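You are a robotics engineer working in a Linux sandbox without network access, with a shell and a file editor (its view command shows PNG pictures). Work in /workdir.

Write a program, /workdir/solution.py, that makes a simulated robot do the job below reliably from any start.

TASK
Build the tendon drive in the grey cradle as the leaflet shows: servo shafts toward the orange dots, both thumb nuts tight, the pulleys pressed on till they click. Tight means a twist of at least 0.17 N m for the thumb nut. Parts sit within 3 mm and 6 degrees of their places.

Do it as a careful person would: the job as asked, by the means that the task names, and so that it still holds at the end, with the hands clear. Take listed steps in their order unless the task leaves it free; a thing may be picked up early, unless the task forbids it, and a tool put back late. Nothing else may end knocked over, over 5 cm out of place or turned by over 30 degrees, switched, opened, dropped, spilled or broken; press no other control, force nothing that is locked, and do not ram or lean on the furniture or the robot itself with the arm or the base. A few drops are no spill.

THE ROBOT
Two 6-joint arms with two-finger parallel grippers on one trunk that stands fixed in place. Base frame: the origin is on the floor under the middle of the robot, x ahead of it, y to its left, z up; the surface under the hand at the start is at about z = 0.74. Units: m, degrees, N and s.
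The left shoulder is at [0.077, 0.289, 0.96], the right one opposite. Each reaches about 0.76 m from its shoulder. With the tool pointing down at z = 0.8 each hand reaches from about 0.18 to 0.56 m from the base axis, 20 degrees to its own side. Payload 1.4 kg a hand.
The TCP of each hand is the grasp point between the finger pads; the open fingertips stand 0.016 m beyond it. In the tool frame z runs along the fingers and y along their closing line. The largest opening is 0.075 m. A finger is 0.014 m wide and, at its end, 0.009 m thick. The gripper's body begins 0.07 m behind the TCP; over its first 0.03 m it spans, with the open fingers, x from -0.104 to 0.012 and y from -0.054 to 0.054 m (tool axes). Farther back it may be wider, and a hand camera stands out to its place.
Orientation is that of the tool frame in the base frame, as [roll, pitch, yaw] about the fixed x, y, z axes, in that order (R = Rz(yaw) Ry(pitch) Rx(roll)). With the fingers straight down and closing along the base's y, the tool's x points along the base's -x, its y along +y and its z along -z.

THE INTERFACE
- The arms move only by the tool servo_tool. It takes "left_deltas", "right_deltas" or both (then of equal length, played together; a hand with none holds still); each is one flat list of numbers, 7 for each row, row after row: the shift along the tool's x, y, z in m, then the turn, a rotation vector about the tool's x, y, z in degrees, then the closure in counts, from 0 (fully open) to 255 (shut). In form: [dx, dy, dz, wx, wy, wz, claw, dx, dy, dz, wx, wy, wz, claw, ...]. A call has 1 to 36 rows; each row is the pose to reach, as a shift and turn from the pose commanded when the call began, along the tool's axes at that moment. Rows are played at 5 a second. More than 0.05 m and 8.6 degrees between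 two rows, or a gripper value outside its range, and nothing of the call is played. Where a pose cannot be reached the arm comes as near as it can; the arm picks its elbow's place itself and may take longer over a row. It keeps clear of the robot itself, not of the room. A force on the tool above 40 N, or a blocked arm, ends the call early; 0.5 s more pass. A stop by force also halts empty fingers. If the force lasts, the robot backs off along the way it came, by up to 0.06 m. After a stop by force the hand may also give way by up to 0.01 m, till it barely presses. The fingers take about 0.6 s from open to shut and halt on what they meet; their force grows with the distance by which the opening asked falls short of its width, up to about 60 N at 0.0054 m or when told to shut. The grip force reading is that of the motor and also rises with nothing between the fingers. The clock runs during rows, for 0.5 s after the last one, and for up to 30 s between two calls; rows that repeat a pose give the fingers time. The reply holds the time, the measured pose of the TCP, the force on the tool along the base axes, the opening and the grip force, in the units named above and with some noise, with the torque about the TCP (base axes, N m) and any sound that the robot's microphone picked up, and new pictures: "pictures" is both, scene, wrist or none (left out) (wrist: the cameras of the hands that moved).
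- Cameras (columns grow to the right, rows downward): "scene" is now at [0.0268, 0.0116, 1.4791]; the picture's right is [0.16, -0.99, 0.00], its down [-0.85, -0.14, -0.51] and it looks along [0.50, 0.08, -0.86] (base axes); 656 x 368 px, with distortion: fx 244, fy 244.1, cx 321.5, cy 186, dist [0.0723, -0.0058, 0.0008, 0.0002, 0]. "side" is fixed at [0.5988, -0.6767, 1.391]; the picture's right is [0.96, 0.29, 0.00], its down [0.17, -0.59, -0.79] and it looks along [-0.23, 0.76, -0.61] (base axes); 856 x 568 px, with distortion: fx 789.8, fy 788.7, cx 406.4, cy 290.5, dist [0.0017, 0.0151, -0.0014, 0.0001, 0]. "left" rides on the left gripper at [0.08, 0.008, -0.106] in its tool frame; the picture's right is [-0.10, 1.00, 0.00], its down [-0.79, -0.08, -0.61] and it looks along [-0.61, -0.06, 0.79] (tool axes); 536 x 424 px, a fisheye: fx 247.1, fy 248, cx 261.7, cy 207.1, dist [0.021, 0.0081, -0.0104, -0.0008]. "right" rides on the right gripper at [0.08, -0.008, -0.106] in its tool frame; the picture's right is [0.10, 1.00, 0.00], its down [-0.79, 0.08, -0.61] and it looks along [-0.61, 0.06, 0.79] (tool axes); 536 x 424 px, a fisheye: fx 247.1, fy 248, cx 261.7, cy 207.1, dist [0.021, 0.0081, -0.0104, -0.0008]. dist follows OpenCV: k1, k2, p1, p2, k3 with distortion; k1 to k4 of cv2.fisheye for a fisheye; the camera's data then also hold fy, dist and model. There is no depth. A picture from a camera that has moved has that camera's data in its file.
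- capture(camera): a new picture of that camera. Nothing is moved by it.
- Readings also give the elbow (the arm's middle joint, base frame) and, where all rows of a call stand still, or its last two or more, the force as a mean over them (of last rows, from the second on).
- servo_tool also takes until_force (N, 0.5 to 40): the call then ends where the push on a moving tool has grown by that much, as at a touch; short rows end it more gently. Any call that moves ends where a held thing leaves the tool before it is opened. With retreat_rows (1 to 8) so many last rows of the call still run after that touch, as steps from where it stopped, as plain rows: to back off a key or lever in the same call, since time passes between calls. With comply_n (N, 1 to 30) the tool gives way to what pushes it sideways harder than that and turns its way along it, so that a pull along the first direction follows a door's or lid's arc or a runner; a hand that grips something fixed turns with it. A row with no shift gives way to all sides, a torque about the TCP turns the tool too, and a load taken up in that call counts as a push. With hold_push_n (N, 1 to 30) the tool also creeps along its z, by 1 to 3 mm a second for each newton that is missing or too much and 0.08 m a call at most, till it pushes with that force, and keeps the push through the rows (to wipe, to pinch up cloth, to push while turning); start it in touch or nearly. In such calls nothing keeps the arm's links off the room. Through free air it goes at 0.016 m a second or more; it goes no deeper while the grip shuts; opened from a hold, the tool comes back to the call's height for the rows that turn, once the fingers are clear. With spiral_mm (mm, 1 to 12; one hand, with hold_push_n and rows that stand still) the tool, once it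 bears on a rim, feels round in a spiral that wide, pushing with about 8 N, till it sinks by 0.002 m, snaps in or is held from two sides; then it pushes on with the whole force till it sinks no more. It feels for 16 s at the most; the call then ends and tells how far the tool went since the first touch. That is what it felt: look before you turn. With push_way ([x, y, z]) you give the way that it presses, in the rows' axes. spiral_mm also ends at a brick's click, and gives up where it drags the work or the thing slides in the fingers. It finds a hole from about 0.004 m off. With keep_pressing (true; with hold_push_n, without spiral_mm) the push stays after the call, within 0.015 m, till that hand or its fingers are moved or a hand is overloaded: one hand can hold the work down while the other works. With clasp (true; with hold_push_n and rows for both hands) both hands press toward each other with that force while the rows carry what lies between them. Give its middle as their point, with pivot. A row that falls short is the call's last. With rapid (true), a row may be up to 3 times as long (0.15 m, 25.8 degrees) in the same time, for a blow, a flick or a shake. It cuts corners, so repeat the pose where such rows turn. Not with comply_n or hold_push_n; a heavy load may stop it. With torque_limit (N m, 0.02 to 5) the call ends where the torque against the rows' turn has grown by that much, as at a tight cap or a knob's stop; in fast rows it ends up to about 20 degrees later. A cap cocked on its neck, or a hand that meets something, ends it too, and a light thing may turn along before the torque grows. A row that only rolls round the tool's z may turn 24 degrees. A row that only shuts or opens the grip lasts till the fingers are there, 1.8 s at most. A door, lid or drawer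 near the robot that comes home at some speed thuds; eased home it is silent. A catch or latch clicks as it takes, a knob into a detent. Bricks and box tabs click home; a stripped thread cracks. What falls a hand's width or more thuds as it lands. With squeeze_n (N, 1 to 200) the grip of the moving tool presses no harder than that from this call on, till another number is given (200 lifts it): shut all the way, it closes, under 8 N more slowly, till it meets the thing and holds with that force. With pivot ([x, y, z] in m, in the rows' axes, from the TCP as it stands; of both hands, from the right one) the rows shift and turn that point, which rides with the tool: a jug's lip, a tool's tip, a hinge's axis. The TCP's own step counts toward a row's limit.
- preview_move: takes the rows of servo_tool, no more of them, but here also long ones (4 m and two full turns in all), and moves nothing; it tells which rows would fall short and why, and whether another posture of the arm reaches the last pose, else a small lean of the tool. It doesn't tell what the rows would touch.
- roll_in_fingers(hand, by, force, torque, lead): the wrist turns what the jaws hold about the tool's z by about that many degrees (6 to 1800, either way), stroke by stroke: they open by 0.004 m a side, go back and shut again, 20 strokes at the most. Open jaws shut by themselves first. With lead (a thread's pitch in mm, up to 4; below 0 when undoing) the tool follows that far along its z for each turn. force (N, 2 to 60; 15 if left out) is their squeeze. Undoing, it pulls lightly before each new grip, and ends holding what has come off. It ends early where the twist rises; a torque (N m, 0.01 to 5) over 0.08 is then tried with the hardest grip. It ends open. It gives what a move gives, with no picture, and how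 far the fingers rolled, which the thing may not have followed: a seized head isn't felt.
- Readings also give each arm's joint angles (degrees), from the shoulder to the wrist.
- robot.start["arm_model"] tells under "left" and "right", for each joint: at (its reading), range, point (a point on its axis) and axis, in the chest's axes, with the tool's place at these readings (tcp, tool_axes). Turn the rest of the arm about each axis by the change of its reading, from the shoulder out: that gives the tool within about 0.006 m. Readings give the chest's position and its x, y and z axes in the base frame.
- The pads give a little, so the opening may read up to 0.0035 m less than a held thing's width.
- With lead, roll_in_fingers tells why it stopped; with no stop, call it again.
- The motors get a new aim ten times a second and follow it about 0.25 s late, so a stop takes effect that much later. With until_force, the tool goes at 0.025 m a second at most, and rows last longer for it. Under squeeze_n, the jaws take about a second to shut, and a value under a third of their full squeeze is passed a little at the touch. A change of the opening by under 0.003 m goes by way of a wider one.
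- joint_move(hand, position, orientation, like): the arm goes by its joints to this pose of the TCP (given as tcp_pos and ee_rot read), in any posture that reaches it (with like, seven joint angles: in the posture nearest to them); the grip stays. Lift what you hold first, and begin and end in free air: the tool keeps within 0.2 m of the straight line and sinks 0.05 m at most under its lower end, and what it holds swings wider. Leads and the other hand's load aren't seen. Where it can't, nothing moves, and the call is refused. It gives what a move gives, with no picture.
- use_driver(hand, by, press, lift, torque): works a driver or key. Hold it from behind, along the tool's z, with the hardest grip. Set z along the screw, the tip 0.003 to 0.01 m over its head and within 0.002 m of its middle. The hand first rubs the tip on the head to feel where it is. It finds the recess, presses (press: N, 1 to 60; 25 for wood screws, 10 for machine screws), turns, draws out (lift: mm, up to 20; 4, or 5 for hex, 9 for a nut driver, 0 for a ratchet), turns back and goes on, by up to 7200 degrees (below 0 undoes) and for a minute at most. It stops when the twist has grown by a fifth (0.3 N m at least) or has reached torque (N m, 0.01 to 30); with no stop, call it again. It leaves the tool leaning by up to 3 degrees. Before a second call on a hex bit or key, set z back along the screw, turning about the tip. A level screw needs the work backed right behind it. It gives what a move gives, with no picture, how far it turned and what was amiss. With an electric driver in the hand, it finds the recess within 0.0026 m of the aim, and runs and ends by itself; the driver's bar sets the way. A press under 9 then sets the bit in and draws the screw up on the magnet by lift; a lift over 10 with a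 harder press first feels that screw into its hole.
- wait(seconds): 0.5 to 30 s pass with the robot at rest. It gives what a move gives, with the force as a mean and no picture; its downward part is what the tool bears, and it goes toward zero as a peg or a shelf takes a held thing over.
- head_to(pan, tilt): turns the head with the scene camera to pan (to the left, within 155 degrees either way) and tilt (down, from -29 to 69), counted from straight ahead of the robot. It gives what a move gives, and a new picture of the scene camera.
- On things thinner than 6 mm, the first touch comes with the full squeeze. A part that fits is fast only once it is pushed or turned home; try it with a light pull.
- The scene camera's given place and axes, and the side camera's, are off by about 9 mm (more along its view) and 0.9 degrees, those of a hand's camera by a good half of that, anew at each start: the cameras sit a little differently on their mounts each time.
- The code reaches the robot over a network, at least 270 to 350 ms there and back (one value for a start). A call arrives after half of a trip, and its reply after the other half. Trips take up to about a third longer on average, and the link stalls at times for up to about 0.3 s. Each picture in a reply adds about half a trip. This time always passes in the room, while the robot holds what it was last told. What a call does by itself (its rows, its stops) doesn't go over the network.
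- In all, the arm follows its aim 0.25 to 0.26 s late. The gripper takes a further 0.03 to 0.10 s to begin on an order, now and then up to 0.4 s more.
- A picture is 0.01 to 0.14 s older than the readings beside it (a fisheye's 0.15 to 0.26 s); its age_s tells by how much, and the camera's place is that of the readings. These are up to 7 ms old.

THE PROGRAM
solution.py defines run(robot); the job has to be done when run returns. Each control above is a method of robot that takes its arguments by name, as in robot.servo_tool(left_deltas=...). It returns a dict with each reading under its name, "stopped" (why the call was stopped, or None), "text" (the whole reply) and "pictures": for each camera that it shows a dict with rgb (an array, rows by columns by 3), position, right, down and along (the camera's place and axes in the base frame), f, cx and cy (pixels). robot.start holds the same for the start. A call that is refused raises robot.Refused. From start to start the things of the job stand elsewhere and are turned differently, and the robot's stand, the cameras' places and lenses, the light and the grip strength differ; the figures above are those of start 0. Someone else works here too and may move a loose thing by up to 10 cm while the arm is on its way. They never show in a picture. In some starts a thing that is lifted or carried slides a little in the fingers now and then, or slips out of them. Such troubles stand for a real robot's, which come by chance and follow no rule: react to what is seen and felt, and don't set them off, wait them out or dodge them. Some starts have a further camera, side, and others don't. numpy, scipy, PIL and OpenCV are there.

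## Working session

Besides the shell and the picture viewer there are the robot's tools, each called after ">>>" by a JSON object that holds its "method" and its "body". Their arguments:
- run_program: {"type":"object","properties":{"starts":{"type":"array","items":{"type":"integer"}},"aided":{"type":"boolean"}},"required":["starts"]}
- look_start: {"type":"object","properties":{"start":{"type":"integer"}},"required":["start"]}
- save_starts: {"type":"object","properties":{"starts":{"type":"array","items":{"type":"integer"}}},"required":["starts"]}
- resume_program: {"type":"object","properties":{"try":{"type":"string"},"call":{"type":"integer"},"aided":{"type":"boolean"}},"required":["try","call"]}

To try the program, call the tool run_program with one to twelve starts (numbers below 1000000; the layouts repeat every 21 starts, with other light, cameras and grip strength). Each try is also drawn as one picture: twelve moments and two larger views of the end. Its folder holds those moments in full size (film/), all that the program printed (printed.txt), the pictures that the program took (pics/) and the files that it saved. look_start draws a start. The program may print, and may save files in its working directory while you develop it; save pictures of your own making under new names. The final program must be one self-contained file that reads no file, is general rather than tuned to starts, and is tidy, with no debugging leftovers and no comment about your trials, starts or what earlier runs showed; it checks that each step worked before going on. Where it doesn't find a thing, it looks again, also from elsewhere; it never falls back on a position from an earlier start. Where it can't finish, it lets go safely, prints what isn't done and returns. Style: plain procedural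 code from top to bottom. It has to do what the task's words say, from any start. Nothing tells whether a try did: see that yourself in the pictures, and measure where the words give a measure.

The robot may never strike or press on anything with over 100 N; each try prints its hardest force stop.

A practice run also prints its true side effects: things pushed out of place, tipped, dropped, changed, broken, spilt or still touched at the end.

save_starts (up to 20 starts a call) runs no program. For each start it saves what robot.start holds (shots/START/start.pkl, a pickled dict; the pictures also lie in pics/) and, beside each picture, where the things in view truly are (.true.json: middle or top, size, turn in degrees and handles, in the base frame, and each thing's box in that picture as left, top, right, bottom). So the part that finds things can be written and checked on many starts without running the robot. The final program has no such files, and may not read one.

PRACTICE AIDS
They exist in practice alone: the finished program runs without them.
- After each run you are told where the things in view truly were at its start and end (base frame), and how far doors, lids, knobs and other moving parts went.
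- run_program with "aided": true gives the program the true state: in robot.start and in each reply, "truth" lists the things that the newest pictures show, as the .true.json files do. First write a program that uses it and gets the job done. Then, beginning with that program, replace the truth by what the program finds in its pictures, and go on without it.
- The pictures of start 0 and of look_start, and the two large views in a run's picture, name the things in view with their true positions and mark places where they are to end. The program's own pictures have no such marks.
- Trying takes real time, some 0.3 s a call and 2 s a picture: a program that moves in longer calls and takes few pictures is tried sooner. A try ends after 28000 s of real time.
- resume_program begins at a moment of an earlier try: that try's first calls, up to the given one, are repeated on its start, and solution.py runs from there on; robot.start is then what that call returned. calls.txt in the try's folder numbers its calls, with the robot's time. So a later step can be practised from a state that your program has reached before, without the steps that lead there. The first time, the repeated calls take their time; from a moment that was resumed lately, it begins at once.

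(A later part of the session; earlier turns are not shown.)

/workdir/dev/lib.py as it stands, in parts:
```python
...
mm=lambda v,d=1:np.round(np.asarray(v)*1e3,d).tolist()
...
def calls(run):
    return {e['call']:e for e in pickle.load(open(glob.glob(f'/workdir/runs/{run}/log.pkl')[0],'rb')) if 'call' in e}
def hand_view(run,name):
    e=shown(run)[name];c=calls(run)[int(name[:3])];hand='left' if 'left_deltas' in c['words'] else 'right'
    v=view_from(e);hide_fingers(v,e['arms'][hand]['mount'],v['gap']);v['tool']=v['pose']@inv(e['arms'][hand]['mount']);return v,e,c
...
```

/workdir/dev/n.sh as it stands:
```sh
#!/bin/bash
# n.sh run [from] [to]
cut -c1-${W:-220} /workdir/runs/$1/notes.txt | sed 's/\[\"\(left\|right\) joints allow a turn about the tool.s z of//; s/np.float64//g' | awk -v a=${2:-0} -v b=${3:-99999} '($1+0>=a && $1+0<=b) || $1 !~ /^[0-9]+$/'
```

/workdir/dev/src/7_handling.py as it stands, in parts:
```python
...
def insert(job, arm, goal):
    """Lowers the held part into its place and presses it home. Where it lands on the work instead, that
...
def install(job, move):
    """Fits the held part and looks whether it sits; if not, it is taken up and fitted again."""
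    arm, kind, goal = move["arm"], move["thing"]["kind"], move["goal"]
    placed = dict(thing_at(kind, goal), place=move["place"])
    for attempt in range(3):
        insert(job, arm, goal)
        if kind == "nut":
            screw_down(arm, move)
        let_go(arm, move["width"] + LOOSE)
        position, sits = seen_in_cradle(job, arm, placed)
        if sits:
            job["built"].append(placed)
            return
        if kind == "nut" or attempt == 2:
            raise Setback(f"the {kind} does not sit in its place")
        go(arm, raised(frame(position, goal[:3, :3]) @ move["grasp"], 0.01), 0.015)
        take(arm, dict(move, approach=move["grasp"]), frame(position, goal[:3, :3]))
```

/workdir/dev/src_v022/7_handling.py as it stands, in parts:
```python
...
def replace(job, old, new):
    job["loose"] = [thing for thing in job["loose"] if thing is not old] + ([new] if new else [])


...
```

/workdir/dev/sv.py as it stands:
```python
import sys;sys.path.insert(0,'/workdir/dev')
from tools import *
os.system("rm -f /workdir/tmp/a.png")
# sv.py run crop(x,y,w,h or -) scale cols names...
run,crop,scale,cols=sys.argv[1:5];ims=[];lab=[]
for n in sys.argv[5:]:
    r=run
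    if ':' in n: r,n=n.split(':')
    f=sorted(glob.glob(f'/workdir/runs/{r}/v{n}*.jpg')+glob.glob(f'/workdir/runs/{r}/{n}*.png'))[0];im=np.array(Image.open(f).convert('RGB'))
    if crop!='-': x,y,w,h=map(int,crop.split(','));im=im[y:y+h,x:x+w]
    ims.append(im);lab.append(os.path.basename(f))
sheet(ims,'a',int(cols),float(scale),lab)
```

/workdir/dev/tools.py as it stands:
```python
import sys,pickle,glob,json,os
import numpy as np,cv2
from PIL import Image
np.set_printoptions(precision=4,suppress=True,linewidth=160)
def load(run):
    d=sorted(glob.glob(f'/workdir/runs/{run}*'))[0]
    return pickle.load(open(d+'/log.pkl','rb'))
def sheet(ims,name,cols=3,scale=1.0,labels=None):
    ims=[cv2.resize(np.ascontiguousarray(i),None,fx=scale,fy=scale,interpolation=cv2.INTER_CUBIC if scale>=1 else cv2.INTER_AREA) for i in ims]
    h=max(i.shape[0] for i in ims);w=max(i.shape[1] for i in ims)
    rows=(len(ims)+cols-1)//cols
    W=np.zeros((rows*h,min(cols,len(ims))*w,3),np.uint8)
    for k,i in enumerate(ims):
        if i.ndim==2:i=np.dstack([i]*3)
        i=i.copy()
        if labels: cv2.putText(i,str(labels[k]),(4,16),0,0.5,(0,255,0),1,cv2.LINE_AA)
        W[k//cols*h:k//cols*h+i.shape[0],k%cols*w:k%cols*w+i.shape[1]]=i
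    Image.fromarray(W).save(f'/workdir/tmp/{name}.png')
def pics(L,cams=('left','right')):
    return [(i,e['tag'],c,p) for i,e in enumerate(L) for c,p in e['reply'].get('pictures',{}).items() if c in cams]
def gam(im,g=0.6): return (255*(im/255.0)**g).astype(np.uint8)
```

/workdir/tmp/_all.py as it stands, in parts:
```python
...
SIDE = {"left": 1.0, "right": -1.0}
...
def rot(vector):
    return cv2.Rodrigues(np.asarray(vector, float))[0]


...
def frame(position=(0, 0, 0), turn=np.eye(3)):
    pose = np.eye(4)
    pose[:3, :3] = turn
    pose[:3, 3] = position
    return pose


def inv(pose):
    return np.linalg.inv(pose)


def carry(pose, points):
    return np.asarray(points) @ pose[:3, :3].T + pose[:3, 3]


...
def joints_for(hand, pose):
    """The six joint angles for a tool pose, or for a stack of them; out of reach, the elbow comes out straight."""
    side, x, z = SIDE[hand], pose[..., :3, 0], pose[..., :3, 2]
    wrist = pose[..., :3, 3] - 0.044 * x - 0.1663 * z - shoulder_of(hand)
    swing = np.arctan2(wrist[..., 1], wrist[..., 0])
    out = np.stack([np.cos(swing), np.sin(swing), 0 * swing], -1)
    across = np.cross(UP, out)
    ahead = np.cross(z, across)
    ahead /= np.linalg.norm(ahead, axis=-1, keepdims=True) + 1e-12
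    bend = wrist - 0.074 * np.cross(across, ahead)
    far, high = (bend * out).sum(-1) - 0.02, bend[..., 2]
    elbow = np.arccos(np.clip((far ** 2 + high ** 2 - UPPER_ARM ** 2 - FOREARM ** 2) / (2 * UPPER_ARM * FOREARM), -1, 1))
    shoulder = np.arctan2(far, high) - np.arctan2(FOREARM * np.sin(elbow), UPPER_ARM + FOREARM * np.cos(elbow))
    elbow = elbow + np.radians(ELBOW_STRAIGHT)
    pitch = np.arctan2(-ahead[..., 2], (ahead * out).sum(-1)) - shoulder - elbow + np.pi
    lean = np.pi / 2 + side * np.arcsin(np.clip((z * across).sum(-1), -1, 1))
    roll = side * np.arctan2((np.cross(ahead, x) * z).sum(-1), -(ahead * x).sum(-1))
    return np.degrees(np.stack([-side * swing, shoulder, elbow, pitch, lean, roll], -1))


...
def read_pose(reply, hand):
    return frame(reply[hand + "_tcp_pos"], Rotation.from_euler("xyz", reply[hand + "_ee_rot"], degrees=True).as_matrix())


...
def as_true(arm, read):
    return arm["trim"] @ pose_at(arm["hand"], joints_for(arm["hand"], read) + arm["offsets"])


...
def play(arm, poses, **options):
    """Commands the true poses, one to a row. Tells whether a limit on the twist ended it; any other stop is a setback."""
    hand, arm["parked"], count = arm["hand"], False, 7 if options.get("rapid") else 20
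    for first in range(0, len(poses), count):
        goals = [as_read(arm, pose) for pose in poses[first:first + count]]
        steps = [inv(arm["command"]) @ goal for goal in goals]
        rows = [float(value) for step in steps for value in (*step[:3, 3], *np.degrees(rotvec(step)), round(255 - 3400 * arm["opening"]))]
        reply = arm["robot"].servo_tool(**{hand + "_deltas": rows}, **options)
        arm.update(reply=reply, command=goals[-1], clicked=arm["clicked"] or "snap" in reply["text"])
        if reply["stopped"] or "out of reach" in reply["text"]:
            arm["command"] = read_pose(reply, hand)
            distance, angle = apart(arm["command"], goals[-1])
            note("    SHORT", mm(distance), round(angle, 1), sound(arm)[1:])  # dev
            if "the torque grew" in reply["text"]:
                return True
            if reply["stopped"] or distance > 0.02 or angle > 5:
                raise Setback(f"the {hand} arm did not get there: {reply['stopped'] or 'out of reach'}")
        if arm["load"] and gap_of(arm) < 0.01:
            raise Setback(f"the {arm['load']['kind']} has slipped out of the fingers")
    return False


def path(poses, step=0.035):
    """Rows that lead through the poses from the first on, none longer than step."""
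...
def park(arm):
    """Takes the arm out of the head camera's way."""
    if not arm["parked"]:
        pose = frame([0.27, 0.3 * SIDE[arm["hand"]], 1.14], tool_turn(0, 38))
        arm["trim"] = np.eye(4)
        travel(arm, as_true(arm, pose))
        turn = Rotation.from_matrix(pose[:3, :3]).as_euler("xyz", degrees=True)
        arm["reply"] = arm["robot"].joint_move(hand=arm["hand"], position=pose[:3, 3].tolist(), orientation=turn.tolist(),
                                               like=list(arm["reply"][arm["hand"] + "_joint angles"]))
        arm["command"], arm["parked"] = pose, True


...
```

View /workdir/tmp/a.png

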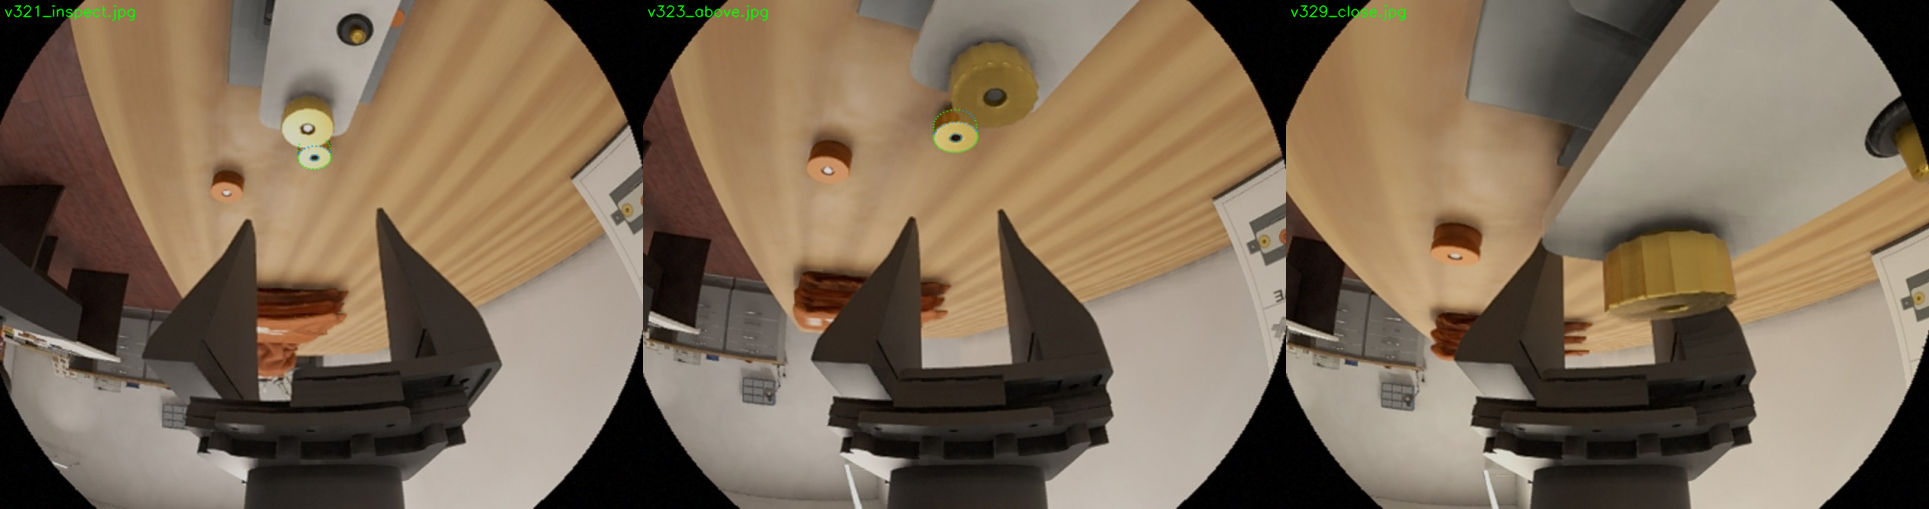

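```bash
cd /workdir; W=230 dev/n.sh 024_start25 519 546 | grep -v -E "lies|survey|CHECK"; ls runs/024_start25 | grep -E "^v5(2|3)"; python3 dev/sv.py 024_start25 - 0.6 3 $(ls runs/024_start25 | grep -E "^v5(2|3)[0-9]_(above|close|setback)" | head -3 | cut -c2-4)
```

```text
519 1005s MOVE pulley [ 421. -107.] 0 left tilt 0 width 28.1 -> 2 [491.  94.] 71 cost 3.4
522 1014s   inspect 0.92 [0.1 1.2 0. ] 0 (0, 0, 0)
522 1014s MOVE pulley [ 421. -106.] 0 left tilt -0 width 28.1 -> 2 [491.  94.] 71 cost 3.4
524 1020s   sight 0.83 [ 3.6 -0.8 -0. ] ERR [ 1.7 -3.3 -0. ] true [ -62. -158.    0.] tilt 0
525 1021s     settled 1 [1.3 0.4 0.5] 0.26
527 1025s     table 9.7 [2.9, -1.9, 6.5]
529 1027s   sight 0.41 0.43 [-1.1 -1.4 -0. ] [-0.8 -0.8 -0.1] ERR [-1.2 -7.6 -0.1] true [ -62. -158.    0.] tilt 0
533 1033s     settled 4 [ 3.2 -4.4  6.3] 0.84
534 1035s     SHORT 10.9 2.4 ['stops so far: 1, the hardest at 40 N', 'stopped in row 2 (left hand): the force on the tool passed its limit at 40 N (the readings are from after the stop); the commanded pose is now the measured one
534 1035s SETBACK the left arm did not get there: stopped in row 2 (left hand): the force on the tool passed its limit at 40 N (the readings are from after the stop); the commanded pose is now the measured one
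536 1038s     SHORT 45.0 1.1 ['stops so far: 2, the hardest at 40 N', 'stopped in row 3 (left hand): the force on the tool passed its limit at 40 N (the readings are from after the stop); the commanded pose is now the measured one
536 1038s SETBACK the left arm did not get there: stopped in row 3 (left hand): the force on the tool passed its limit at 40 N (the readings are from after the stop); the commanded pose is now the measured one
543 1051s MOVE pulley [ 409. -103.] 0 left tilt 0 width 28.1 -> 2 [491.  94.] 71 cost 2.3
546 1060s   inspect 0.91 [-3.5 -0.1 -0. ] 0 (0, 0, 0)
546 1060s MOVE pulley [ 406. -103.] 0 left tilt -0 width 28.1 -> 2 [491.  94.] 71 cost 2.3
v522_inspect.jpg
v524_above.jpg
v529_close.jpg
v539_setback.jpg
```

View /workdir/tmp/a.png

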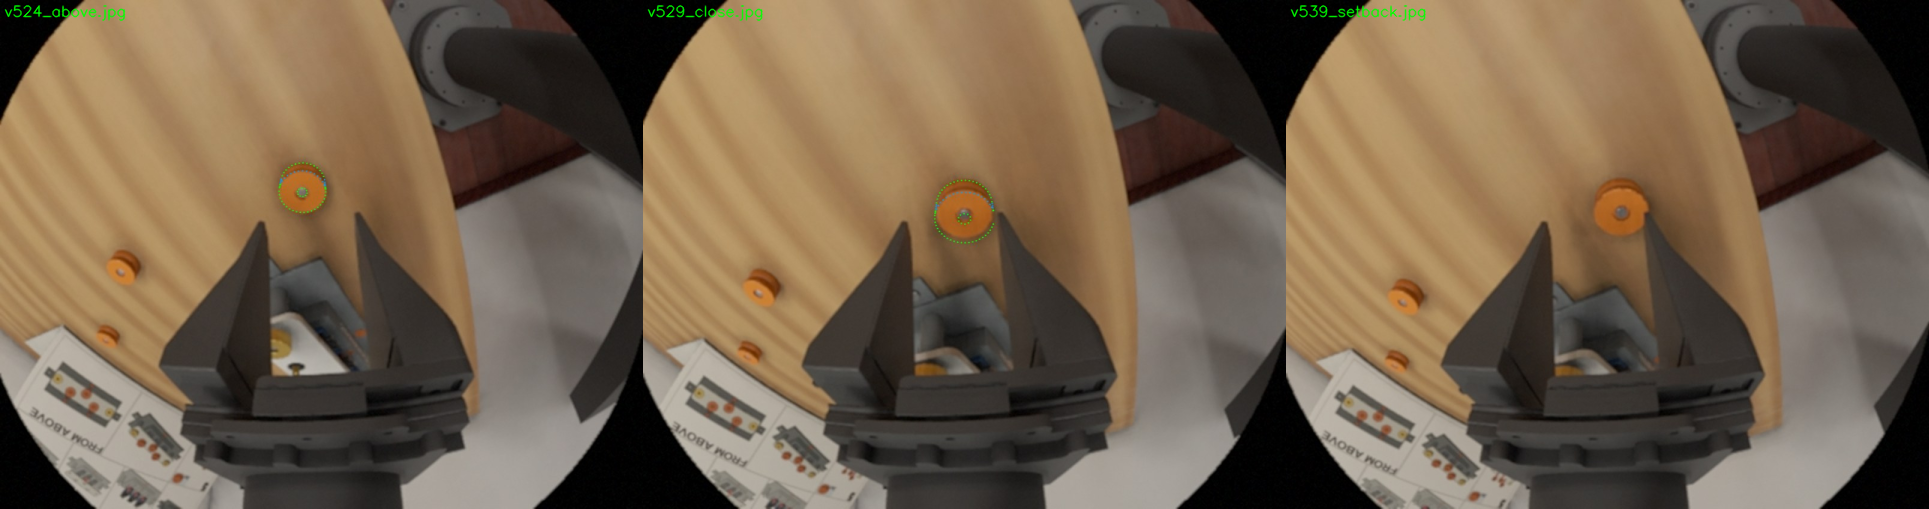

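```bash
cd /workdir; cat > tmp/t33.py <<'E'
import sys;sys.path.insert(0,'/workdir/dev')
from lib import *
run='024_start25';C=calls(run);job,_=pickle.load(open(sorted(glob.glob(f'runs/{run}/state5[01]*.pkl'))[-1],'rb'))
arm=job['arms'][0];cr=job['built'][0]['pose']
for c in range(525,540):
    r=C[c]['reply'];t=as_true(arm,read_pose(r,'left'))
    nut=[b for b in job['built'] if b['kind']=='nut' and b['place']==0][0]
    top=carry(nut['pose'],[0,0,0.0133])
    print(c,mm(t[:3,3]),np.round(Rotation.from_matrix(t[:3,:3]).as_euler('xyz',degrees=True),1),'nut top in tool',mm(carry(inv(t),top)),'gap',r['left_finger_gap'],r['left_grip_force'],r['left_wrist_force'],r['left_torque'])
E
python3 tmp/t33.py; ls runs/024_start25/film | head -20
```

```text
525 [425.6, -106.6, 778.5] [ 179.8   -0.1 -110.6] nut top in tool [-92.4, -26.5, -22.5] gap 0.0422 0.0 [-5.4, 3.4, 0.5] [0.02, -0.02, 0.05]
526 [423.5, -106.8, 766.7] [ 180.     0.7 -110.5] nut top in tool [-93.7, -28.6, -32.9] gap 0.0419 0.0 [5.1, -4.5, 5.2] [0.33, -0.39, 0.27]
527 [424.3, -105.4, 765.8] [ 180.     0.7 -110.5] nut top in tool [-92.1, -28.3, -33.9] gap 0.042 0.1 [2.9, -1.9, 6.5] [0.49, -0.31, 0.13]
528 [425.9, -108.2, 779.3] [-179.5    0.6 -110.4] nut top in tool [-93.9, -26.2, -20.2] gap 0.0422 0.0 [-11.0, 9.7, 0.3] [-0.1, -0.05, -0.02]
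529 [427.6, -109.9, 780.8] [-179.     0.4 -110.4] nut top in tool [-94.8, -24.2, -18.9] gap 0.0422 0.1 [-9.0, 9.1, 0.7] [-0.04, -0.05, 0.04]
530 [432.3, -121.9, 780.8] [-176.9   -1.4 -112.9] nut top in tool [-104.3, -12.0, -21.9] gap 0.0422 0.0 [-6.9, 8.5, 0.8] [-0.01, -0.16, -0.01]
531 [419.0, -111.0, 770.7] [ 179.1    0.2 -113.1] nut top in tool [-100.2, -26.5, -30.1] gap 0.0422 0.1 [-6.3, 6.4, 0.8] [-0.04, -0.06, 0.04]
532 [425.1, -114.4, 776.2] [-179.3   -0.3 -112.9] nut top in tool [-100.6, -20.7, -24.9] gap 0.0422 0.0 [-18.3, 18.0, -0.5] [-0.1, -0.07, -0.02]
533 [424.6, -115.8, 773.9] [-179.2   -0.2 -113.2] nut top in tool [-102.2, -20.2, -27.0] gap 0.0422 0.1 [6.2, -5.2, 0.7] [0.1, 0.06, 0.01]
534 [417.7, -109.7, 768.1] [ 178.5   -0.2 -112.6] nut top in tool [-99.1, -28.6, -33.7] gap 0.0169 0.1 [8.6, -9.3, -2.5] [0.09, 0.04, 0.01]
535 [422.6, -114.7, 778.2] [-179.8   -0.7 -112.7] nut top in tool [-101.6, -23.0, -23.7] gap 0.0353 0.1 [-1.9, 2.0, 0.6] [-0.06, -0.03, 0.02]
536 [419.3, -112.5, 772.6] [ 179.1   -0.5 -112.6] nut top in tool [-100.8, -26.4, -29.5] gap 0.0353 0.1 [-5.8, 6.8, 1.0] [0.07, -0.07, 0.0]
537 [419.9, -112.6, 773.4] [ 179.2   -0.4 -112.6] nut top in tool [-100.8, -25.9, -28.4] gap 0.0451 0.0 [-0.1, 0.1, -1.3] [-0.05, 0.02, 0.01]
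538 [421.5, -113.3, 787.2] [-179.9   -0.8 -112.7] nut top in tool [-100.8, -24.5, -14.9] gap 0.0451 0.1 [-20.1, 19.7, -5.8] [-0.49, -0.44, -0.02]
539 [421.7, -113.2, 787.4] [-179.9   -0.8 -112.7] nut top in tool [-100.6, -24.4, -14.7] gap 0.0451 0.0 [-19.6, 19.1, -6.5] [-0.52, -0.48, 0.0]
00_0s.png
01_57s.png
02_117s.png
03_180s.png
04_267s.png
05_397s.png
06_518s.png
07_676s.png
08_823s.png
09_1005s.png
10_1180s.png
11_1335s.png
```

```bash
cd /workdir; cat > tmp/t34.py <<'E'
import sys;sys.path.insert(0,'/workdir/dev')
from lib import *
run=sys.argv[1];C=calls(run);a,b=int(sys.argv[2]),int(sys.argv[3])
cmd={h:None for h in SIDE}
for c in sorted(C):
    r=C[c]['reply'];w=C[c]['words'];h=w.get('hand') or ('left' if 'left_deltas' in w else 'right')
    if C[c]['name']=='joint_move': cmd[h]=frame(w['position'],Rotation.from_euler('xyz',w['orientation'],degrees=True).as_matrix())
    elif C[c]['name']=='servo_tool' and cmd[h] is not None:
        d=w[h+'_deltas'][-7:];cmd[h]=cmd[h]@frame(d[:3],rot(np.radians(d[3:6])))
    if a<=c<=b and C[c]['name']!='head_to':
        j=np.array(r[h+'_joint angles']);
        print(c,C[c]['name'][:5],h[0],len(w.get(h+'_deltas',[]))//7,'cmd',np.round(joints_for(h,cmd[h]),1),'read',j[[0,1,3,4,5,6]],mm(r[h+'_tcp_pos'],0),r[h+'_wrist_force'],' '.join(l[:150] for l in r['text'].split('\n') if 'stopped' in l or 'reach' in l or 'thud' in l or 'heard' in l).replace('the commanded pose is now the measured one','').replace('hand out of reach, approached as far as the arm can',''))
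    if r['stopped'] or 'out of reach' in r['text']: cmd[h]=read_pose(r,h)
E
python3 tmp/t34.py 024_start25 523 539; python3 tmp/t34.py 024_start35 176 208
```

```text
523 servo l 12 cmd [ 44.1  72.1  28.5  76.9  86.7 112.7] read [ 44.5  72.   28.5  76.8  86.6 112.9] [418.0, -122.0, 820.0] [9.7, -9.7, -0.2] 
524 servo l 1 cmd [ 44.1  72.1  28.5  76.9  86.7 112.7] read [ 44.4  72.   28.8  76.8  86.5 112.8] [418.0, -121.0, 818.0] [3.2, -3.0, -0.3] 
525 servo l 3 cmd [ 43.7  75.2  31.4  71.3  86.8 111.6] read [ 43.7  75.8  29.1  72.8  86.5 111.8] [425.0, -120.0, 784.0] [-5.4, 3.4, 0.5] 
526 servo l 7 cmd [ 44.   76.2  35.2  66.3  86.9 111.6] read [ 44.1  75.6  32.   70.3  87.3 112.2] [423.0, -120.0, 772.0] [5.1, -4.5, 5.2] 
527 servo l 4 cmd [ 43.9  77.2  34.7  68.   87.4 111.8] read [ 44.   75.4  32.6  69.9  87.3 112.2] [424.0, -119.0, 771.0] [2.9, -1.9, 6.5] 
528 servo l 2 cmd [ 44.   75.1  32.   70.8  87.3 112.1] read [ 44.1  75.5  29.2  72.6  87.4 112.3] [425.0, -122.0, 784.0] [-11.0, 9.7, 0.3] 
529 servo l 1 cmd [ 44.   75.1  32.   70.8  87.3 112.1] read [ 44.1  75.6  28.6  72.5  87.4 112.3] [427.0, -123.0, 786.0] [-9.0, 9.1, 0.7] 
530 servo l 2 cmd [ 44.5  77.5  28.6  70.2  86.5 109.8] read [ 44.3  77.9  24.5  71.7  86.5 110.2] [432.0, -135.0, 787.0] [-6.9, 8.5, 0.8] 
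531 servo l 2 cmd [ 44.6  76.7  30.2  71.8  86.8 109.8] read [ 44.5  79.3  23.6  75.5  86.5 110.1] [418.0, -124.0, 776.0] [-6.3, 6.4, 0.8] 
532 servo l 2 cmd [ 44.3  75.3  29.8  70.3  86.9 109.8] read [ 44.3  78.6  23.9  74.3  86.7 110.1] [424.0, -128.0, 782.0] [-18.3, 18.0, -0.5] 
533 servo l 2 cmd [ 44.5  75.3  29.8  70.3  87.  109.7] read [ 44.5  79.3  22.9  74.5  86.8 110. ] [424.0, -129.0, 779.0] [6.2, -5.2, 0.7] 
534 servo l 2 cmd [ 44.5  79.4  22.7  74.6  86.7 110. ] read [ 44.4  78.4  26.1  74.3  86.  110.4] [417.0, -123.0, 773.0] [8.6, -9.3, -2.5] stopped in row 2 (left hand): the force on the tool passed its limit at 40 N (the readings are from after the stop); the commanded pose is now the mea
535 servo l 2 cmd [ 44.3  78.6  25.8  74.5  86.  110.4] read [ 44.4  78.4  23.8  74.9  86.1 110.4] [422.0, -128.0, 784.0] [-1.9, 2.0, 0.6] 
536 servo l 5 cmd [ 44.4  78.6  14.4  84.   86.1 110.4] read [ 44.4  79.   23.9  75.3  85.9 110.3] [419.0, -126.0, 778.0] [-5.8, 6.8, 1.0] stopped in row 3 (left hand): the force on the tool passed its limit at 40 N (the readings are from after the stop); the commanded pose is now the mea
537 servo l 2 cmd [ 44.4  79.   24.   75.2  85.9 110.4] read [ 44.4  79.4  22.9  75.8  86.  110.4] [419.0, -126.0, 779.0] [-0.1, 0.1, -1.3] 
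538 servo l 4 cmd [ 44.4  79.2  14.4  84.5  86.  110.4] read [ 44.3  76.8  25.   75.3  86.  110.3] [421.0, -126.0, 793.0] [-20.1, 19.7, -5.8] 
539 servo l 1 cmd [ 44.4  79.2  14.4  84.5  86.  110.4] read [ 44.3  76.8  25.   75.3  86.  110.3] [421.0, -126.0, 793.0] [-19.6, 19.1, -6.5] 
176 servo l 15 cmd [ -0.  -26.6  90.9  77.7  90.    0. ] read [  0.4 -26.6  90.9  76.4  90.2   0.1] [275.0, 299.0, 1143.0] [0.1, -0.8, 0.2] 
177 joint l 0 cmd [ -0.  -26.6  90.9  77.7  90.   -0. ] read [  0.2 -26.6  90.9  77.   90.2   0.1] [273.0, 300.0, 1141.0] [-0.6, -1.3, -0.5] 
179 servo l 18 cmd [ 11.3  61.9  37.6  78.3  69.9 -63.5] read [ 11.2  62.   36.1  79.7  70.2 -63.1] [540.0, 185.0, 864.0] [7.8, -0.8, 2.8] 
180 servo l 1 cmd [ 11.3  61.9  37.6  78.3  69.9 -63.5] read [ 11.2  62.2  35.9  79.5  70.2 -63.1] [542.0, 185.0, 864.0] [6.4, -0.9, 1.4] 
181 servo l 2 cmd [ 11.3  61.9  37.6  78.3  69.9 -63.5] read [ 11.2  61.6  38.7  78.   70.1 -63.3] [538.0, 185.0, 857.0] [-2.5, 0.5, -0.4] 
182 servo l 4 cmd [ 11.2  68.4  16.   93.8  70.  -63.3] read [ 11.2  64.2  27.   89.2  70.1 -63.2] [530.0, 186.0, 886.0] [10.9, -1.4, 0.1] 
183 servo l 1 cmd [ 11.2  68.4  16.   93.8  70.  -63.3] read [ 11.2  63.1  26.3  87.8  70.1 -63.3] [539.0, 185.0, 898.0] [5.5, -0.5, 1.4] 
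184 servo l 19 cmd [ -0.  -26.6  90.9  77.7  90.   -0. ] read [ 10.9  58.8  31.5  85.1  70.7 -60.7] [537.0, 189.0, 911.0] [2.5, -0.7, -1.1] left : row 2 (row 2: joint 4 at its end (1 is at the shoulder); short by 0.011 m and 1.0 degrees)
185 servo l 2 cmd [ 10.9  58.9  31.2  85.3  70.6 -60.8] read [ 11.   58.8  31.1  85.8  70.7 -60.7] [535.0, 189.0, 912.0] [-9.7, 1.4, -3.4] 
186 servo l 4 cmd [ 11.   62.3  16.   97.5  70.7 -60.7] read [ 11.   59.4  28.8  87.8  70.7 -60.7] [533.0, 189.0, 918.0] [4.5, -1.1, 0.2] left : row 1 (row 1: joint 4 at its end (1 is at the shoulder); short by 0.008 m and 0.0 degrees)
187 servo l 2 cmd [ 11.   59.5  28.6  87.9  70.7 -60.6] read [ 11.   59.4  28.8  87.8  70.7 -60.7] [533.0, 189.0, 918.0] [4.5, -0.3, 0.2] 
188 servo l 4 cmd [ 11.   61.7  16.   98.4  70.7 -60.6] read [ 10.9  55.5  33.4  85.3  70.6 -60.5] [532.0, 190.0, 930.0] [-12.1, 1.3, -5.0] left : row 1 (row 1: joint 4 at its end (1 is at the shoulder); short by 0.007 m and 0.0 degrees)
189 servo l 17 cmd [  0.  -26.6  90.9  77.7  90.    0. ] read [  0.9 -24.4  89.7  78.6  90.8   0.3] [274.0, 299.0, 1137.0] [-1.3, -1.3, -6.3] 
190 joint l 0 cmd [ -0.  -26.6  90.9  77.7  90.   -0. ] read [  0.2 -26.2  92.6  77.9  90.2   0. ] [268.0, 300.0, 1129.0] [0.6, 1.4, -2.9] 
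192 servo l 18 cmd [ 11.3  62.   37.4  78.4  69.9 -63.5] read [ 11.   64.5  33.7  82.   70.2 -63.2] [536.0, 188.0, 855.0] [4.6, -0.8, 1.1] 
193 servo l 1 cmd [ 11.3  62.   37.4  78.4  69.9 -63.5] read [ 11.2  64.5  33.9  80.8  70.2 -63.2] [540.0, 186.0, 853.0] [11.9, -2.8, 1.3] 
194 servo l 2 cmd [ 11.3  62.   37.4  78.4  69.9 -63.5] read [ 11.2  62.7  36.   79.2  70.  -63.4] [542.0, 185.0, 859.0] [0.4, -0.5, 0.9] 
195 servo l 4 cmd [ 11.2  68.3  16.   93.7  70.  -63.4] read [ 11.1  63.8  26.5  89.1  70.  -63.3] [532.0, 187.0, 891.0] [11.2, -1.1, 1.5] 
196 servo l 1 cmd [ 11.2  68.3  16.   93.7  70.  -63.4] read [ 11.2  63.7  25.6  88.7  70.  -63.3] [536.0, 186.0, 895.0] [7.2, -0.8, 3.2] 
197 servo l 19 cmd [  0.  -26.6  90.9  77.7  90.    0. ] read [  0.4 -26.1  93.2  75.1  89.8   0. ] [279.0, 298.0, 1131.0] [-2.9, 0.1, -9.5] stopped in row 19 (left hand): the arm was blocked; 
198 servo l 2 cmd [  0.3 -26.2  93.3  75.   89.7  -0.1] read [  0.4 -26.4  93.2  75.3  89.8   0. ] [277.0, 298.0, 1132.0] [-1.3, -0.2, -5.4] 
199 servo l 4 cmd [  0.3 -20.1  77.9  84.3  89.7  -0.1] read [  0.2 -20.2  77.1  85.4  89.8   0. ] [274.0, 298.0, 1175.0] [-1.3, -0.8, -6.8] 
200 servo l 1 cmd [  0.3 -20.1  77.9  84.3  89.7  -0.1] read [  0.2 -20.2  76.6  85.3  89.8   0. ] [274.0, 298.0, 1177.0] [-0.7, 0.0, -5.7] 
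201 servo l 6 cmd [  0.  -26.6  90.9  77.7  90.    0. ] read [ -0.2 -26.4  88.6  79.2  90.    0.1] [267.0, 300.0, 1148.0] [0.4, -0.6, 2.0] 
202 joint l 0 cmd [ -0.  -26.6  90.9  77.7  90.   -0. ] read [  0.  -26.6  90.6  77.9  90.    0.2] [269.0, 300.0, 1141.0] [-0.5, -0.1, 3.2] 
204 servo l 18 cmd [ 11.2  61.8  37.7  78.3  69.9 -63.5] read [ 11.2  61.8  37.1  79.2  70.  -63.2] [539.0, 185.0, 862.0] [-6.3, 2.2, 0.5] 
205 servo l 1 cmd [ 11.2  61.8  37.7  78.3  69.9 -63.5] read [ 11.2  61.7  37.2  79.1  70.  -63.1] [539.0, 185.0, 862.0] [6.6, -0.9, 2.2] 
206 servo l 8 cmd [  6.7  73.9  29.7  78.4  42.1 -83.8] read [  6.7  73.1  29.9  78.   42.2 -83.9] [562.0, 146.0, 822.0] [-8.0, -1.6, 0.4] 
207 servo l 1 cmd [  6.7  73.9  29.7  78.4  42.1 -83.8] read [  6.8  73.5  30.   78.4  42.2 -83.8] [558.0, 147.0, 818.0] [4.1, -0.1, 1.5] 
208 servo l 3 cmd [  6.6  84.5  16.7  80.2  41.9 -82.4] read [  6.7  86.1  15.3  82.4  42.  -82.4] [560.0, 146.0, 772.0] [0.1, -0.7, 0.5] 
```

```bash
cd /workdir && wc -l dev/src/*.py && cat dev/src/1_geometry.py dev/src/2_shapes.py
```

```text
  116 dev/src/1_geometry.py
  141 dev/src/2_shapes.py
  293 dev/src/3_vision.py
  182 dev/src/4_planning.py
  189 dev/src/5_arms.py
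  153 dev/src/6_survey.py
  270 dev/src/7_handling.py
   77 dev/src/8_run.py
 1421 total
"""Builds the tendon drive in its cradle: three servos, the clamp plate, two thumb nuts, three pulleys.

The head camera finds the parts. The hand cameras measure them by fitting their shapes to the edges in the
picture, and the same fits of the cradle tell how far the arms' joints lie from their readings.
Lengths are in m and angles in degrees; shapes are given in mm.
"""
import functools
import itertools

import cv2
import numpy as np
from scipy.optimize import least_squares
from scipy.spatial.transform import Rotation

TABLE = 0.74
UP = np.array([0.0, 0.0, 1.0])
SIDE = {"left": 1.0, "right": -1.0}


# ---------------------------------------------------------------- poses and the arms' geometry

def rot(vector):
    return cv2.Rodrigues(np.asarray(vector, float))[0]


def rotvec(pose):
    return Rotation.from_matrix(pose[..., :3, :3]).as_rotvec()


def frame(position=(0, 0, 0), turn=np.eye(3)):
    pose = np.eye(4)
    pose[:3, :3] = turn
    pose[:3, 3] = position
    return pose


def inv(pose):
    return np.linalg.inv(pose)


def carry(pose, points):
    return np.asarray(points) @ pose[:3, :3].T + pose[:3, 3]


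def yawed(degrees):
    return rot(UP * np.radians(degrees))


def yaw_of(pose):
    return np.degrees(np.arctan2(pose[1, 0], pose[0, 0]))


def raised(pose, height):
    return frame(UP * height) @ pose


def spun(pose, point, degrees):
    """The pose turned about the upright line through a point."""
    return frame(point, yawed(degrees)) @ frame(-np.asarray(point)) @ pose


def apart(one, other):
    """The distance and the angle between two poses."""
    return np.linalg.norm(one[:3, 3] - other[:3, 3]), np.degrees(np.linalg.norm(rotvec(inv(one) @ other)))


def between(one, other, share):
    return frame(one[:3, 3] + share * (other - one)[:3, 3], one[:3, :3] @ rot(share * rotvec(inv(one) @ other)))


def tool_turn(heading, tilt, roll=0.0):
    """Fingers down, the camera behind them as seen along heading, the tips leaning ahead by tilt."""
    return yawed(heading) @ rot([np.radians(roll), 0, 0]) @ rot([0, -np.radians(tilt), 0]) @ np.diag([-1.0, 1.0, -1.0])


def shoulder_of(hand):
    return np.array([0.06, 0.3 * SIDE[hand], 0.96])


UPPER_ARM, FOREARM, ELBOW_STRAIGHT = 0.264, 0.25224, 13.76
LOW = np.array([-100.0, -85.0, ELBOW_STRAIGHT + 7, -85.0, 12.0, -115.0])
HIGH = np.array([100.0, 115.0, 165.0, 85.5, 168.0, 115.0])


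def joints_for(hand, pose):
    """The six joint angles for a tool pose, or for a stack of them; out of reach, the elbow comes out straight."""
    side, x, z = SIDE[hand], pose[..., :3, 0], pose[..., :3, 2]
    wrist = pose[..., :3, 3] - 0.044 * x - 0.1663 * z - shoulder_of(hand)
    swing = np.arctan2(wrist[..., 1], wrist[..., 0])
    out = np.stack([np.cos(swing), np.sin(swing), 0 * swing], -1)
    across = np.cross(UP, out)
    ahead = np.cross(z, across)
    ahead /= np.linalg.norm(ahead, axis=-1, keepdims=True) + 1e-12
    bend = wrist - 0.074 * np.cross(across, ahead)
    far, high = (bend * out).sum(-1) - 0.02, bend[..., 2]
    elbow = np.arccos(np.clip((far ** 2 + high ** 2 - UPPER_ARM ** 2 - FOREARM ** 2) / (2 * UPPER_ARM * FOREARM), -1, 1))
    shoulder = np.arctan2(far, high) - np.arctan2(FOREARM * np.sin(elbow), UPPER_ARM + FOREARM * np.cos(elbow))
    elbow = elbow + np.radians(ELBOW_STRAIGHT)
    pitch = np.arctan2(-ahead[..., 2], (ahead * out).sum(-1)) - shoulder - elbow + np.pi
    lean = np.pi / 2 + side * np.arcsin(np.clip((z * across).sum(-1), -1, 1))
    roll = side * np.arctan2((np.cross(ahead, x) * z).sum(-1), -(ahead * x).sum(-1))
    return np.degrees(np.stack([-side * swing, shoulder, elbow, pitch, lean, roll], -1))


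def pose_at(hand, joints):
    side = SIDE[hand]
    swing, shoulder, elbow, pitch, lean, roll = np.radians(joints)
    out = np.array([np.cos(swing), -side * np.sin(swing), 0.0])
    across = np.array([-out[1], out[0], 0.0])
    fore, level = shoulder + elbow - np.radians(ELBOW_STRAIGHT), shoulder + elbow + pitch - np.pi
    bend = 0.02 * out + UPPER_ARM * (np.sin(shoulder) * out + np.cos(shoulder) * UP) + FOREARM * (np.sin(fore) * out + np.cos(fore) * UP)
    ahead, down = np.cos(level) * out - np.sin(level) * UP, -np.sin(level) * out - np.cos(level) * UP
    z = np.sin(lean) * down - side * np.cos(lean) * across
    x = side * np.sin(roll) * np.cross(z, ahead) - np.cos(roll) * ahead
    return frame(shoulder_of(hand) + bend + 0.074 * down + 0.044 * x + 0.1663 * z, np.column_stack([x, np.cross(z, x), z]))


# ---------------------------------------------------------------- the things' shapes

WOOD, GREY, ORANGE, WHITE, BLACK, BRASS, STEEL = range(7)
TINTS = np.array([[[165, 120, 70], [165, 120, 70]], [[50, 53, 53], [113, 118, 116]], [[95, 35, 8], [205, 105, 42]],
                  [[120, 115, 100], [220, 220, 212]], [[28, 26, 23], [42, 42, 41]], [[110, 65, 12], [200, 175, 75]],
                  [[130, 130, 128], [190, 190, 188]]], float)  # for each paint: upright faces, level faces


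def box(x, y, z, paint=BLACK, holes=(), corner=0.0):
    """A box between the given bounds; edges are left out within `corner` of its upright edges."""
    return {"lo": np.array([min(x), min(y), z[0]]) / 1e3, "hi": np.array([max(x), max(y), z[1]]) / 1e3,
            "round": False, "paint": paint, "holes": holes, "corner": corner / 1e3}


def rod(x, y, radius, z, paint=BLACK, holes=()):
    return dict(box((x - radius, x + radius), (y - radius, y + radius), z, paint, holes), round=True)


POCKETS = ((1, -38), (-1, 0), (1, 38))  # for each pocket: the end that has the dots, and its place along the cradle
STUDS = (-85, 85)
SHAPES = {
    "cradle": [box((-45.7, 45.7), (-99.6, 99.6), (1.1, 6.1), GREY),
               box((-30.9, 30.9), (-59.7, 59.7), (6.1, 23.8), GREY, [box((-20.8, 20.8), (y - 10.7, y + 10.7), (6, 40)) for _, y in POCKETS], 3),
               *[box((-20.8, 20.8), (y - 10.7, y + 10.7), (6, 6.5)) for _, y in POCKETS],
               *[box((-11.7, 11.7), (99.6 * end, 121.8 * end), (0.8, 4.2), GREY) for end in (-1, 1)],
               *[rod(0, y, 7.7, (6.1, 42), GREY) for y in STUDS], *[rod(0, y, 2.2, (42, 59.3), STEEL) for y in STUDS],
               *[rod(38.4 * end, y, 5.6, (6.1, 6.4), ORANGE) for end, y in POCKETS],
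               *[rod(26.3 * end, y, 3.05, (23.8, 24.1), ORANGE) for end, y in POCKETS]],
    "servo": [box((-19.5, 19.5), (-9.7, 9.7), (1.2, 37.2)), box((-27, 27), (-9.1, 9.1), (27.8, 29.7)),
              rod(10, 0, 5.8, (37.2, 43)), rod(10, 0, 2.4, (43, 49.4), BRASS)],
    "plate": [box((-23.4, 23.4), (-98.3, 98.3), (0.5, 5), WHITE,
                  [rod(10 * end, y, 7, (-1, 9)) for end, y in POCKETS] + [rod(0, y, 2.95, (-1, 9)) for y in STUDS], 7)],
    "rest": [box((-29.7, 29.7), (57.6 * end, 66.5 * end), (1.1, 14.2)) for end in (-1, 1)],
    "nut": [rod(0, 0, 12.2, (3.3, 13.3), BRASS, [rod(0, 0, 3, (-1, 20))])],
    "pulley": [rod(0, 0, 14.05, (1.4, 14.05), ORANGE), rod(0, 0, 2.9, (13.9, 14.1), STEEL)],
}
ROUND, SMALL = ("nut", "pulley"), ("nut", "pulley", "servo")
REST_HEIGHT = 0.0145
PLACES = {  # where the parts belong, in the cradle's frame and in the leaflet's order
    "servo": [frame([0, y / 1e3, 0.006], yawed(90 - 90 * end)) for end, y in POCKETS],
    "plate": [frame([0, 0, 0.0428])],
    "nut": [frame([0, y / 1e3, 0.0475]) for y in STUDS],
    "pulley": [frame([0.01 * end, y / 1e3, 0.049]) for end, y in POCKETS]}


UPRIGHT = (0, 0, 0)
FALLS = {"servo": [(0, 75, 0), (0, -75, 0), (90, 0, 0), (-90, 0, 0), (0, -156, 0)],  # how a fallen part can lie, as rotation vectors
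         "nut": [(0, 90, 0), (0, 180, 0)], "pulley": [(0, 90, 0), (0, 180, 0)]}


def thing_at(kind, pose, fall=UPRIGHT):
    return {"kind": kind, "pose": pose, "fall": fall}


def without(things, thing):
    return [other for other in things if other is not thing]


def span(shape, eye, rays):
    """Where the rays enter and leave a shape, and the axes of the faces that they cross there."""
    a, b = (shape["lo"] - eye) / rays, (shape["hi"] - eye) / rays
    near, far = np.minimum(a, b), np.maximum(a, b)
    if shape["round"]:
        off = eye[:2] - (shape["lo"][:2] + shape["hi"][:2]) / 2
        flat, toward = (rays[:, :2] ** 2).sum(1), rays[:, :2] @ off
        square = toward ** 2 - flat * (off @ off - (shape["hi"][0] - shape["lo"][0]) ** 2 / 4)
        root = np.sqrt(np.maximum(square, 0))
        near[:, :2] = ((-toward - root) / flat)[:, None]
        far[:, :2] = np.where(square > 0, (root - toward) / flat, -1.0)[:, None]
    return near.max(1), far.min(1), near.argmax(1), far.argmin(1)


BOUNDS = {kind: {"lo": np.min([shape["lo"] for shape in shapes], 0), "hi": np.max([shape["hi"] for shape in shapes], 0), "round": False}
          for kind, shapes in SHAPES.items()}


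def middle_of(thing):
    bounds = BOUNDS[thing["kind"]]
    return carry(thing["pose"], (bounds["lo"] + bounds["hi"]) / 2)


def points_of(thing):
    return carry(thing["pose"], outline(SHAPES[thing["kind"]], np.ones(3), 0.004)[0])


def lying(kind, fall):
    """The pose of a part that has fallen over and rests at the origin."""
    thing = thing_at(kind, frame(turn=rot(np.radians(fall))))
    return frame(-np.array([*middle_of(thing)[:2], points_of(thing)[:, 2].min()]) * any(fall)) @ thing["pose"]


def cast(things, eye, rays):
    """The depth and the tint's number of what each ray meets first; the table lies behind all."""
    depth, tint = np.full(len(rays), 9.0), np.full(len(rays), 2 * WOOD)
    for thing in things:
        pose = thing["pose"]
        origin, ways = (eye - pose[:3, 3]) @ pose[:3, :3], rays @ pose[:3, :3] + 1e-12
        enter, leave, _, _ = span(BOUNDS[thing["kind"]], origin, ways)
        some = np.flatnonzero((enter < leave) & (leave > 0))
        for shape in SHAPES[thing["kind"]] if len(some) else ():
            enter, leave, axis, _ = span(shape, origin, ways[some])
            for hole in shape["holes"]:
                begin, end, _, wall = span(hole, origin, ways[some])
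                through = (begin <= enter) & (enter < end)
                enter, axis = np.where(through, end, enter), np.where(through, wall, axis)
            hit = (enter < leave) & (enter > 0) & (enter < depth[some])
            depth[some[hit]], tint[some[hit]] = enter[hit], 2 * shape["paint"] + (axis[hit] == np.abs(pose[2, :3]).argmax())
    return depth, tint


def outline(shapes, eye, step):
    """Points on the shapes' edges and on their outlines as seen from eye, with the edges' directions."""
    points, ways, lines = [], [], []
    for solid in shapes:
        for shape in (solid, *solid["holes"]):
            lo, hi = shape["lo"], shape["hi"]
            levels = max(lo[2], solid["lo"][2]), min(hi[2], solid["hi"][2])
            if shape["round"]:
                middle, radius = (lo + hi) / 2, (hi[0] - lo[0]) / 2
                angles = np.linspace(0, 2 * np.pi, max(10, int(2 * np.pi * radius / step)), endpoint=False)
                for z in levels if levels[1] - levels[0] > 0.0006 else levels[1:]:
                    points.append(np.column_stack([middle[0] + radius * np.cos(angles), middle[1] + radius * np.sin(angles), 0 * angles + z]))
                    ways.append(np.column_stack([-np.sin(angles), np.cos(angles), 0 * angles]))
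                off = eye[:2] - middle[:2]
                spread = np.arccos(min(1.0, radius / (np.linalg.norm(off) + 1e-9)))
                posts = [middle[:2] + radius * np.array([np.cos(a), np.sin(a)]) for a in np.arctan2(off[1], off[0]) + np.array([-spread, spread])]
            else:
                posts = [(lo[0], lo[1]), (hi[0], lo[1]), (hi[0], hi[1]), (lo[0], hi[1])]
                lines += [((*posts[k - 1], z), (*posts[k], z), shape["corner"] + 0.0005) for z in levels for k in range(4)]
            if shape is solid and shape["corner"] < 0.001:
                lines += [((*post, levels[0]), (*post, levels[1]), 0.0003) for post in posts]
    for begin, end, margin in lines:
        way = np.subtract(end, begin)
        length = np.linalg.norm(way)
        count = int((length - 2 * margin) / step)
        if count > 0:
            points.append(begin + (margin + (np.arange(count)[:, None] + 0.5) / count * (length - 2 * margin)) * way / length)
            ways.append(np.tile(way / length, (count, 1)))
    return np.vstack(points), np.vstack(ways)
```

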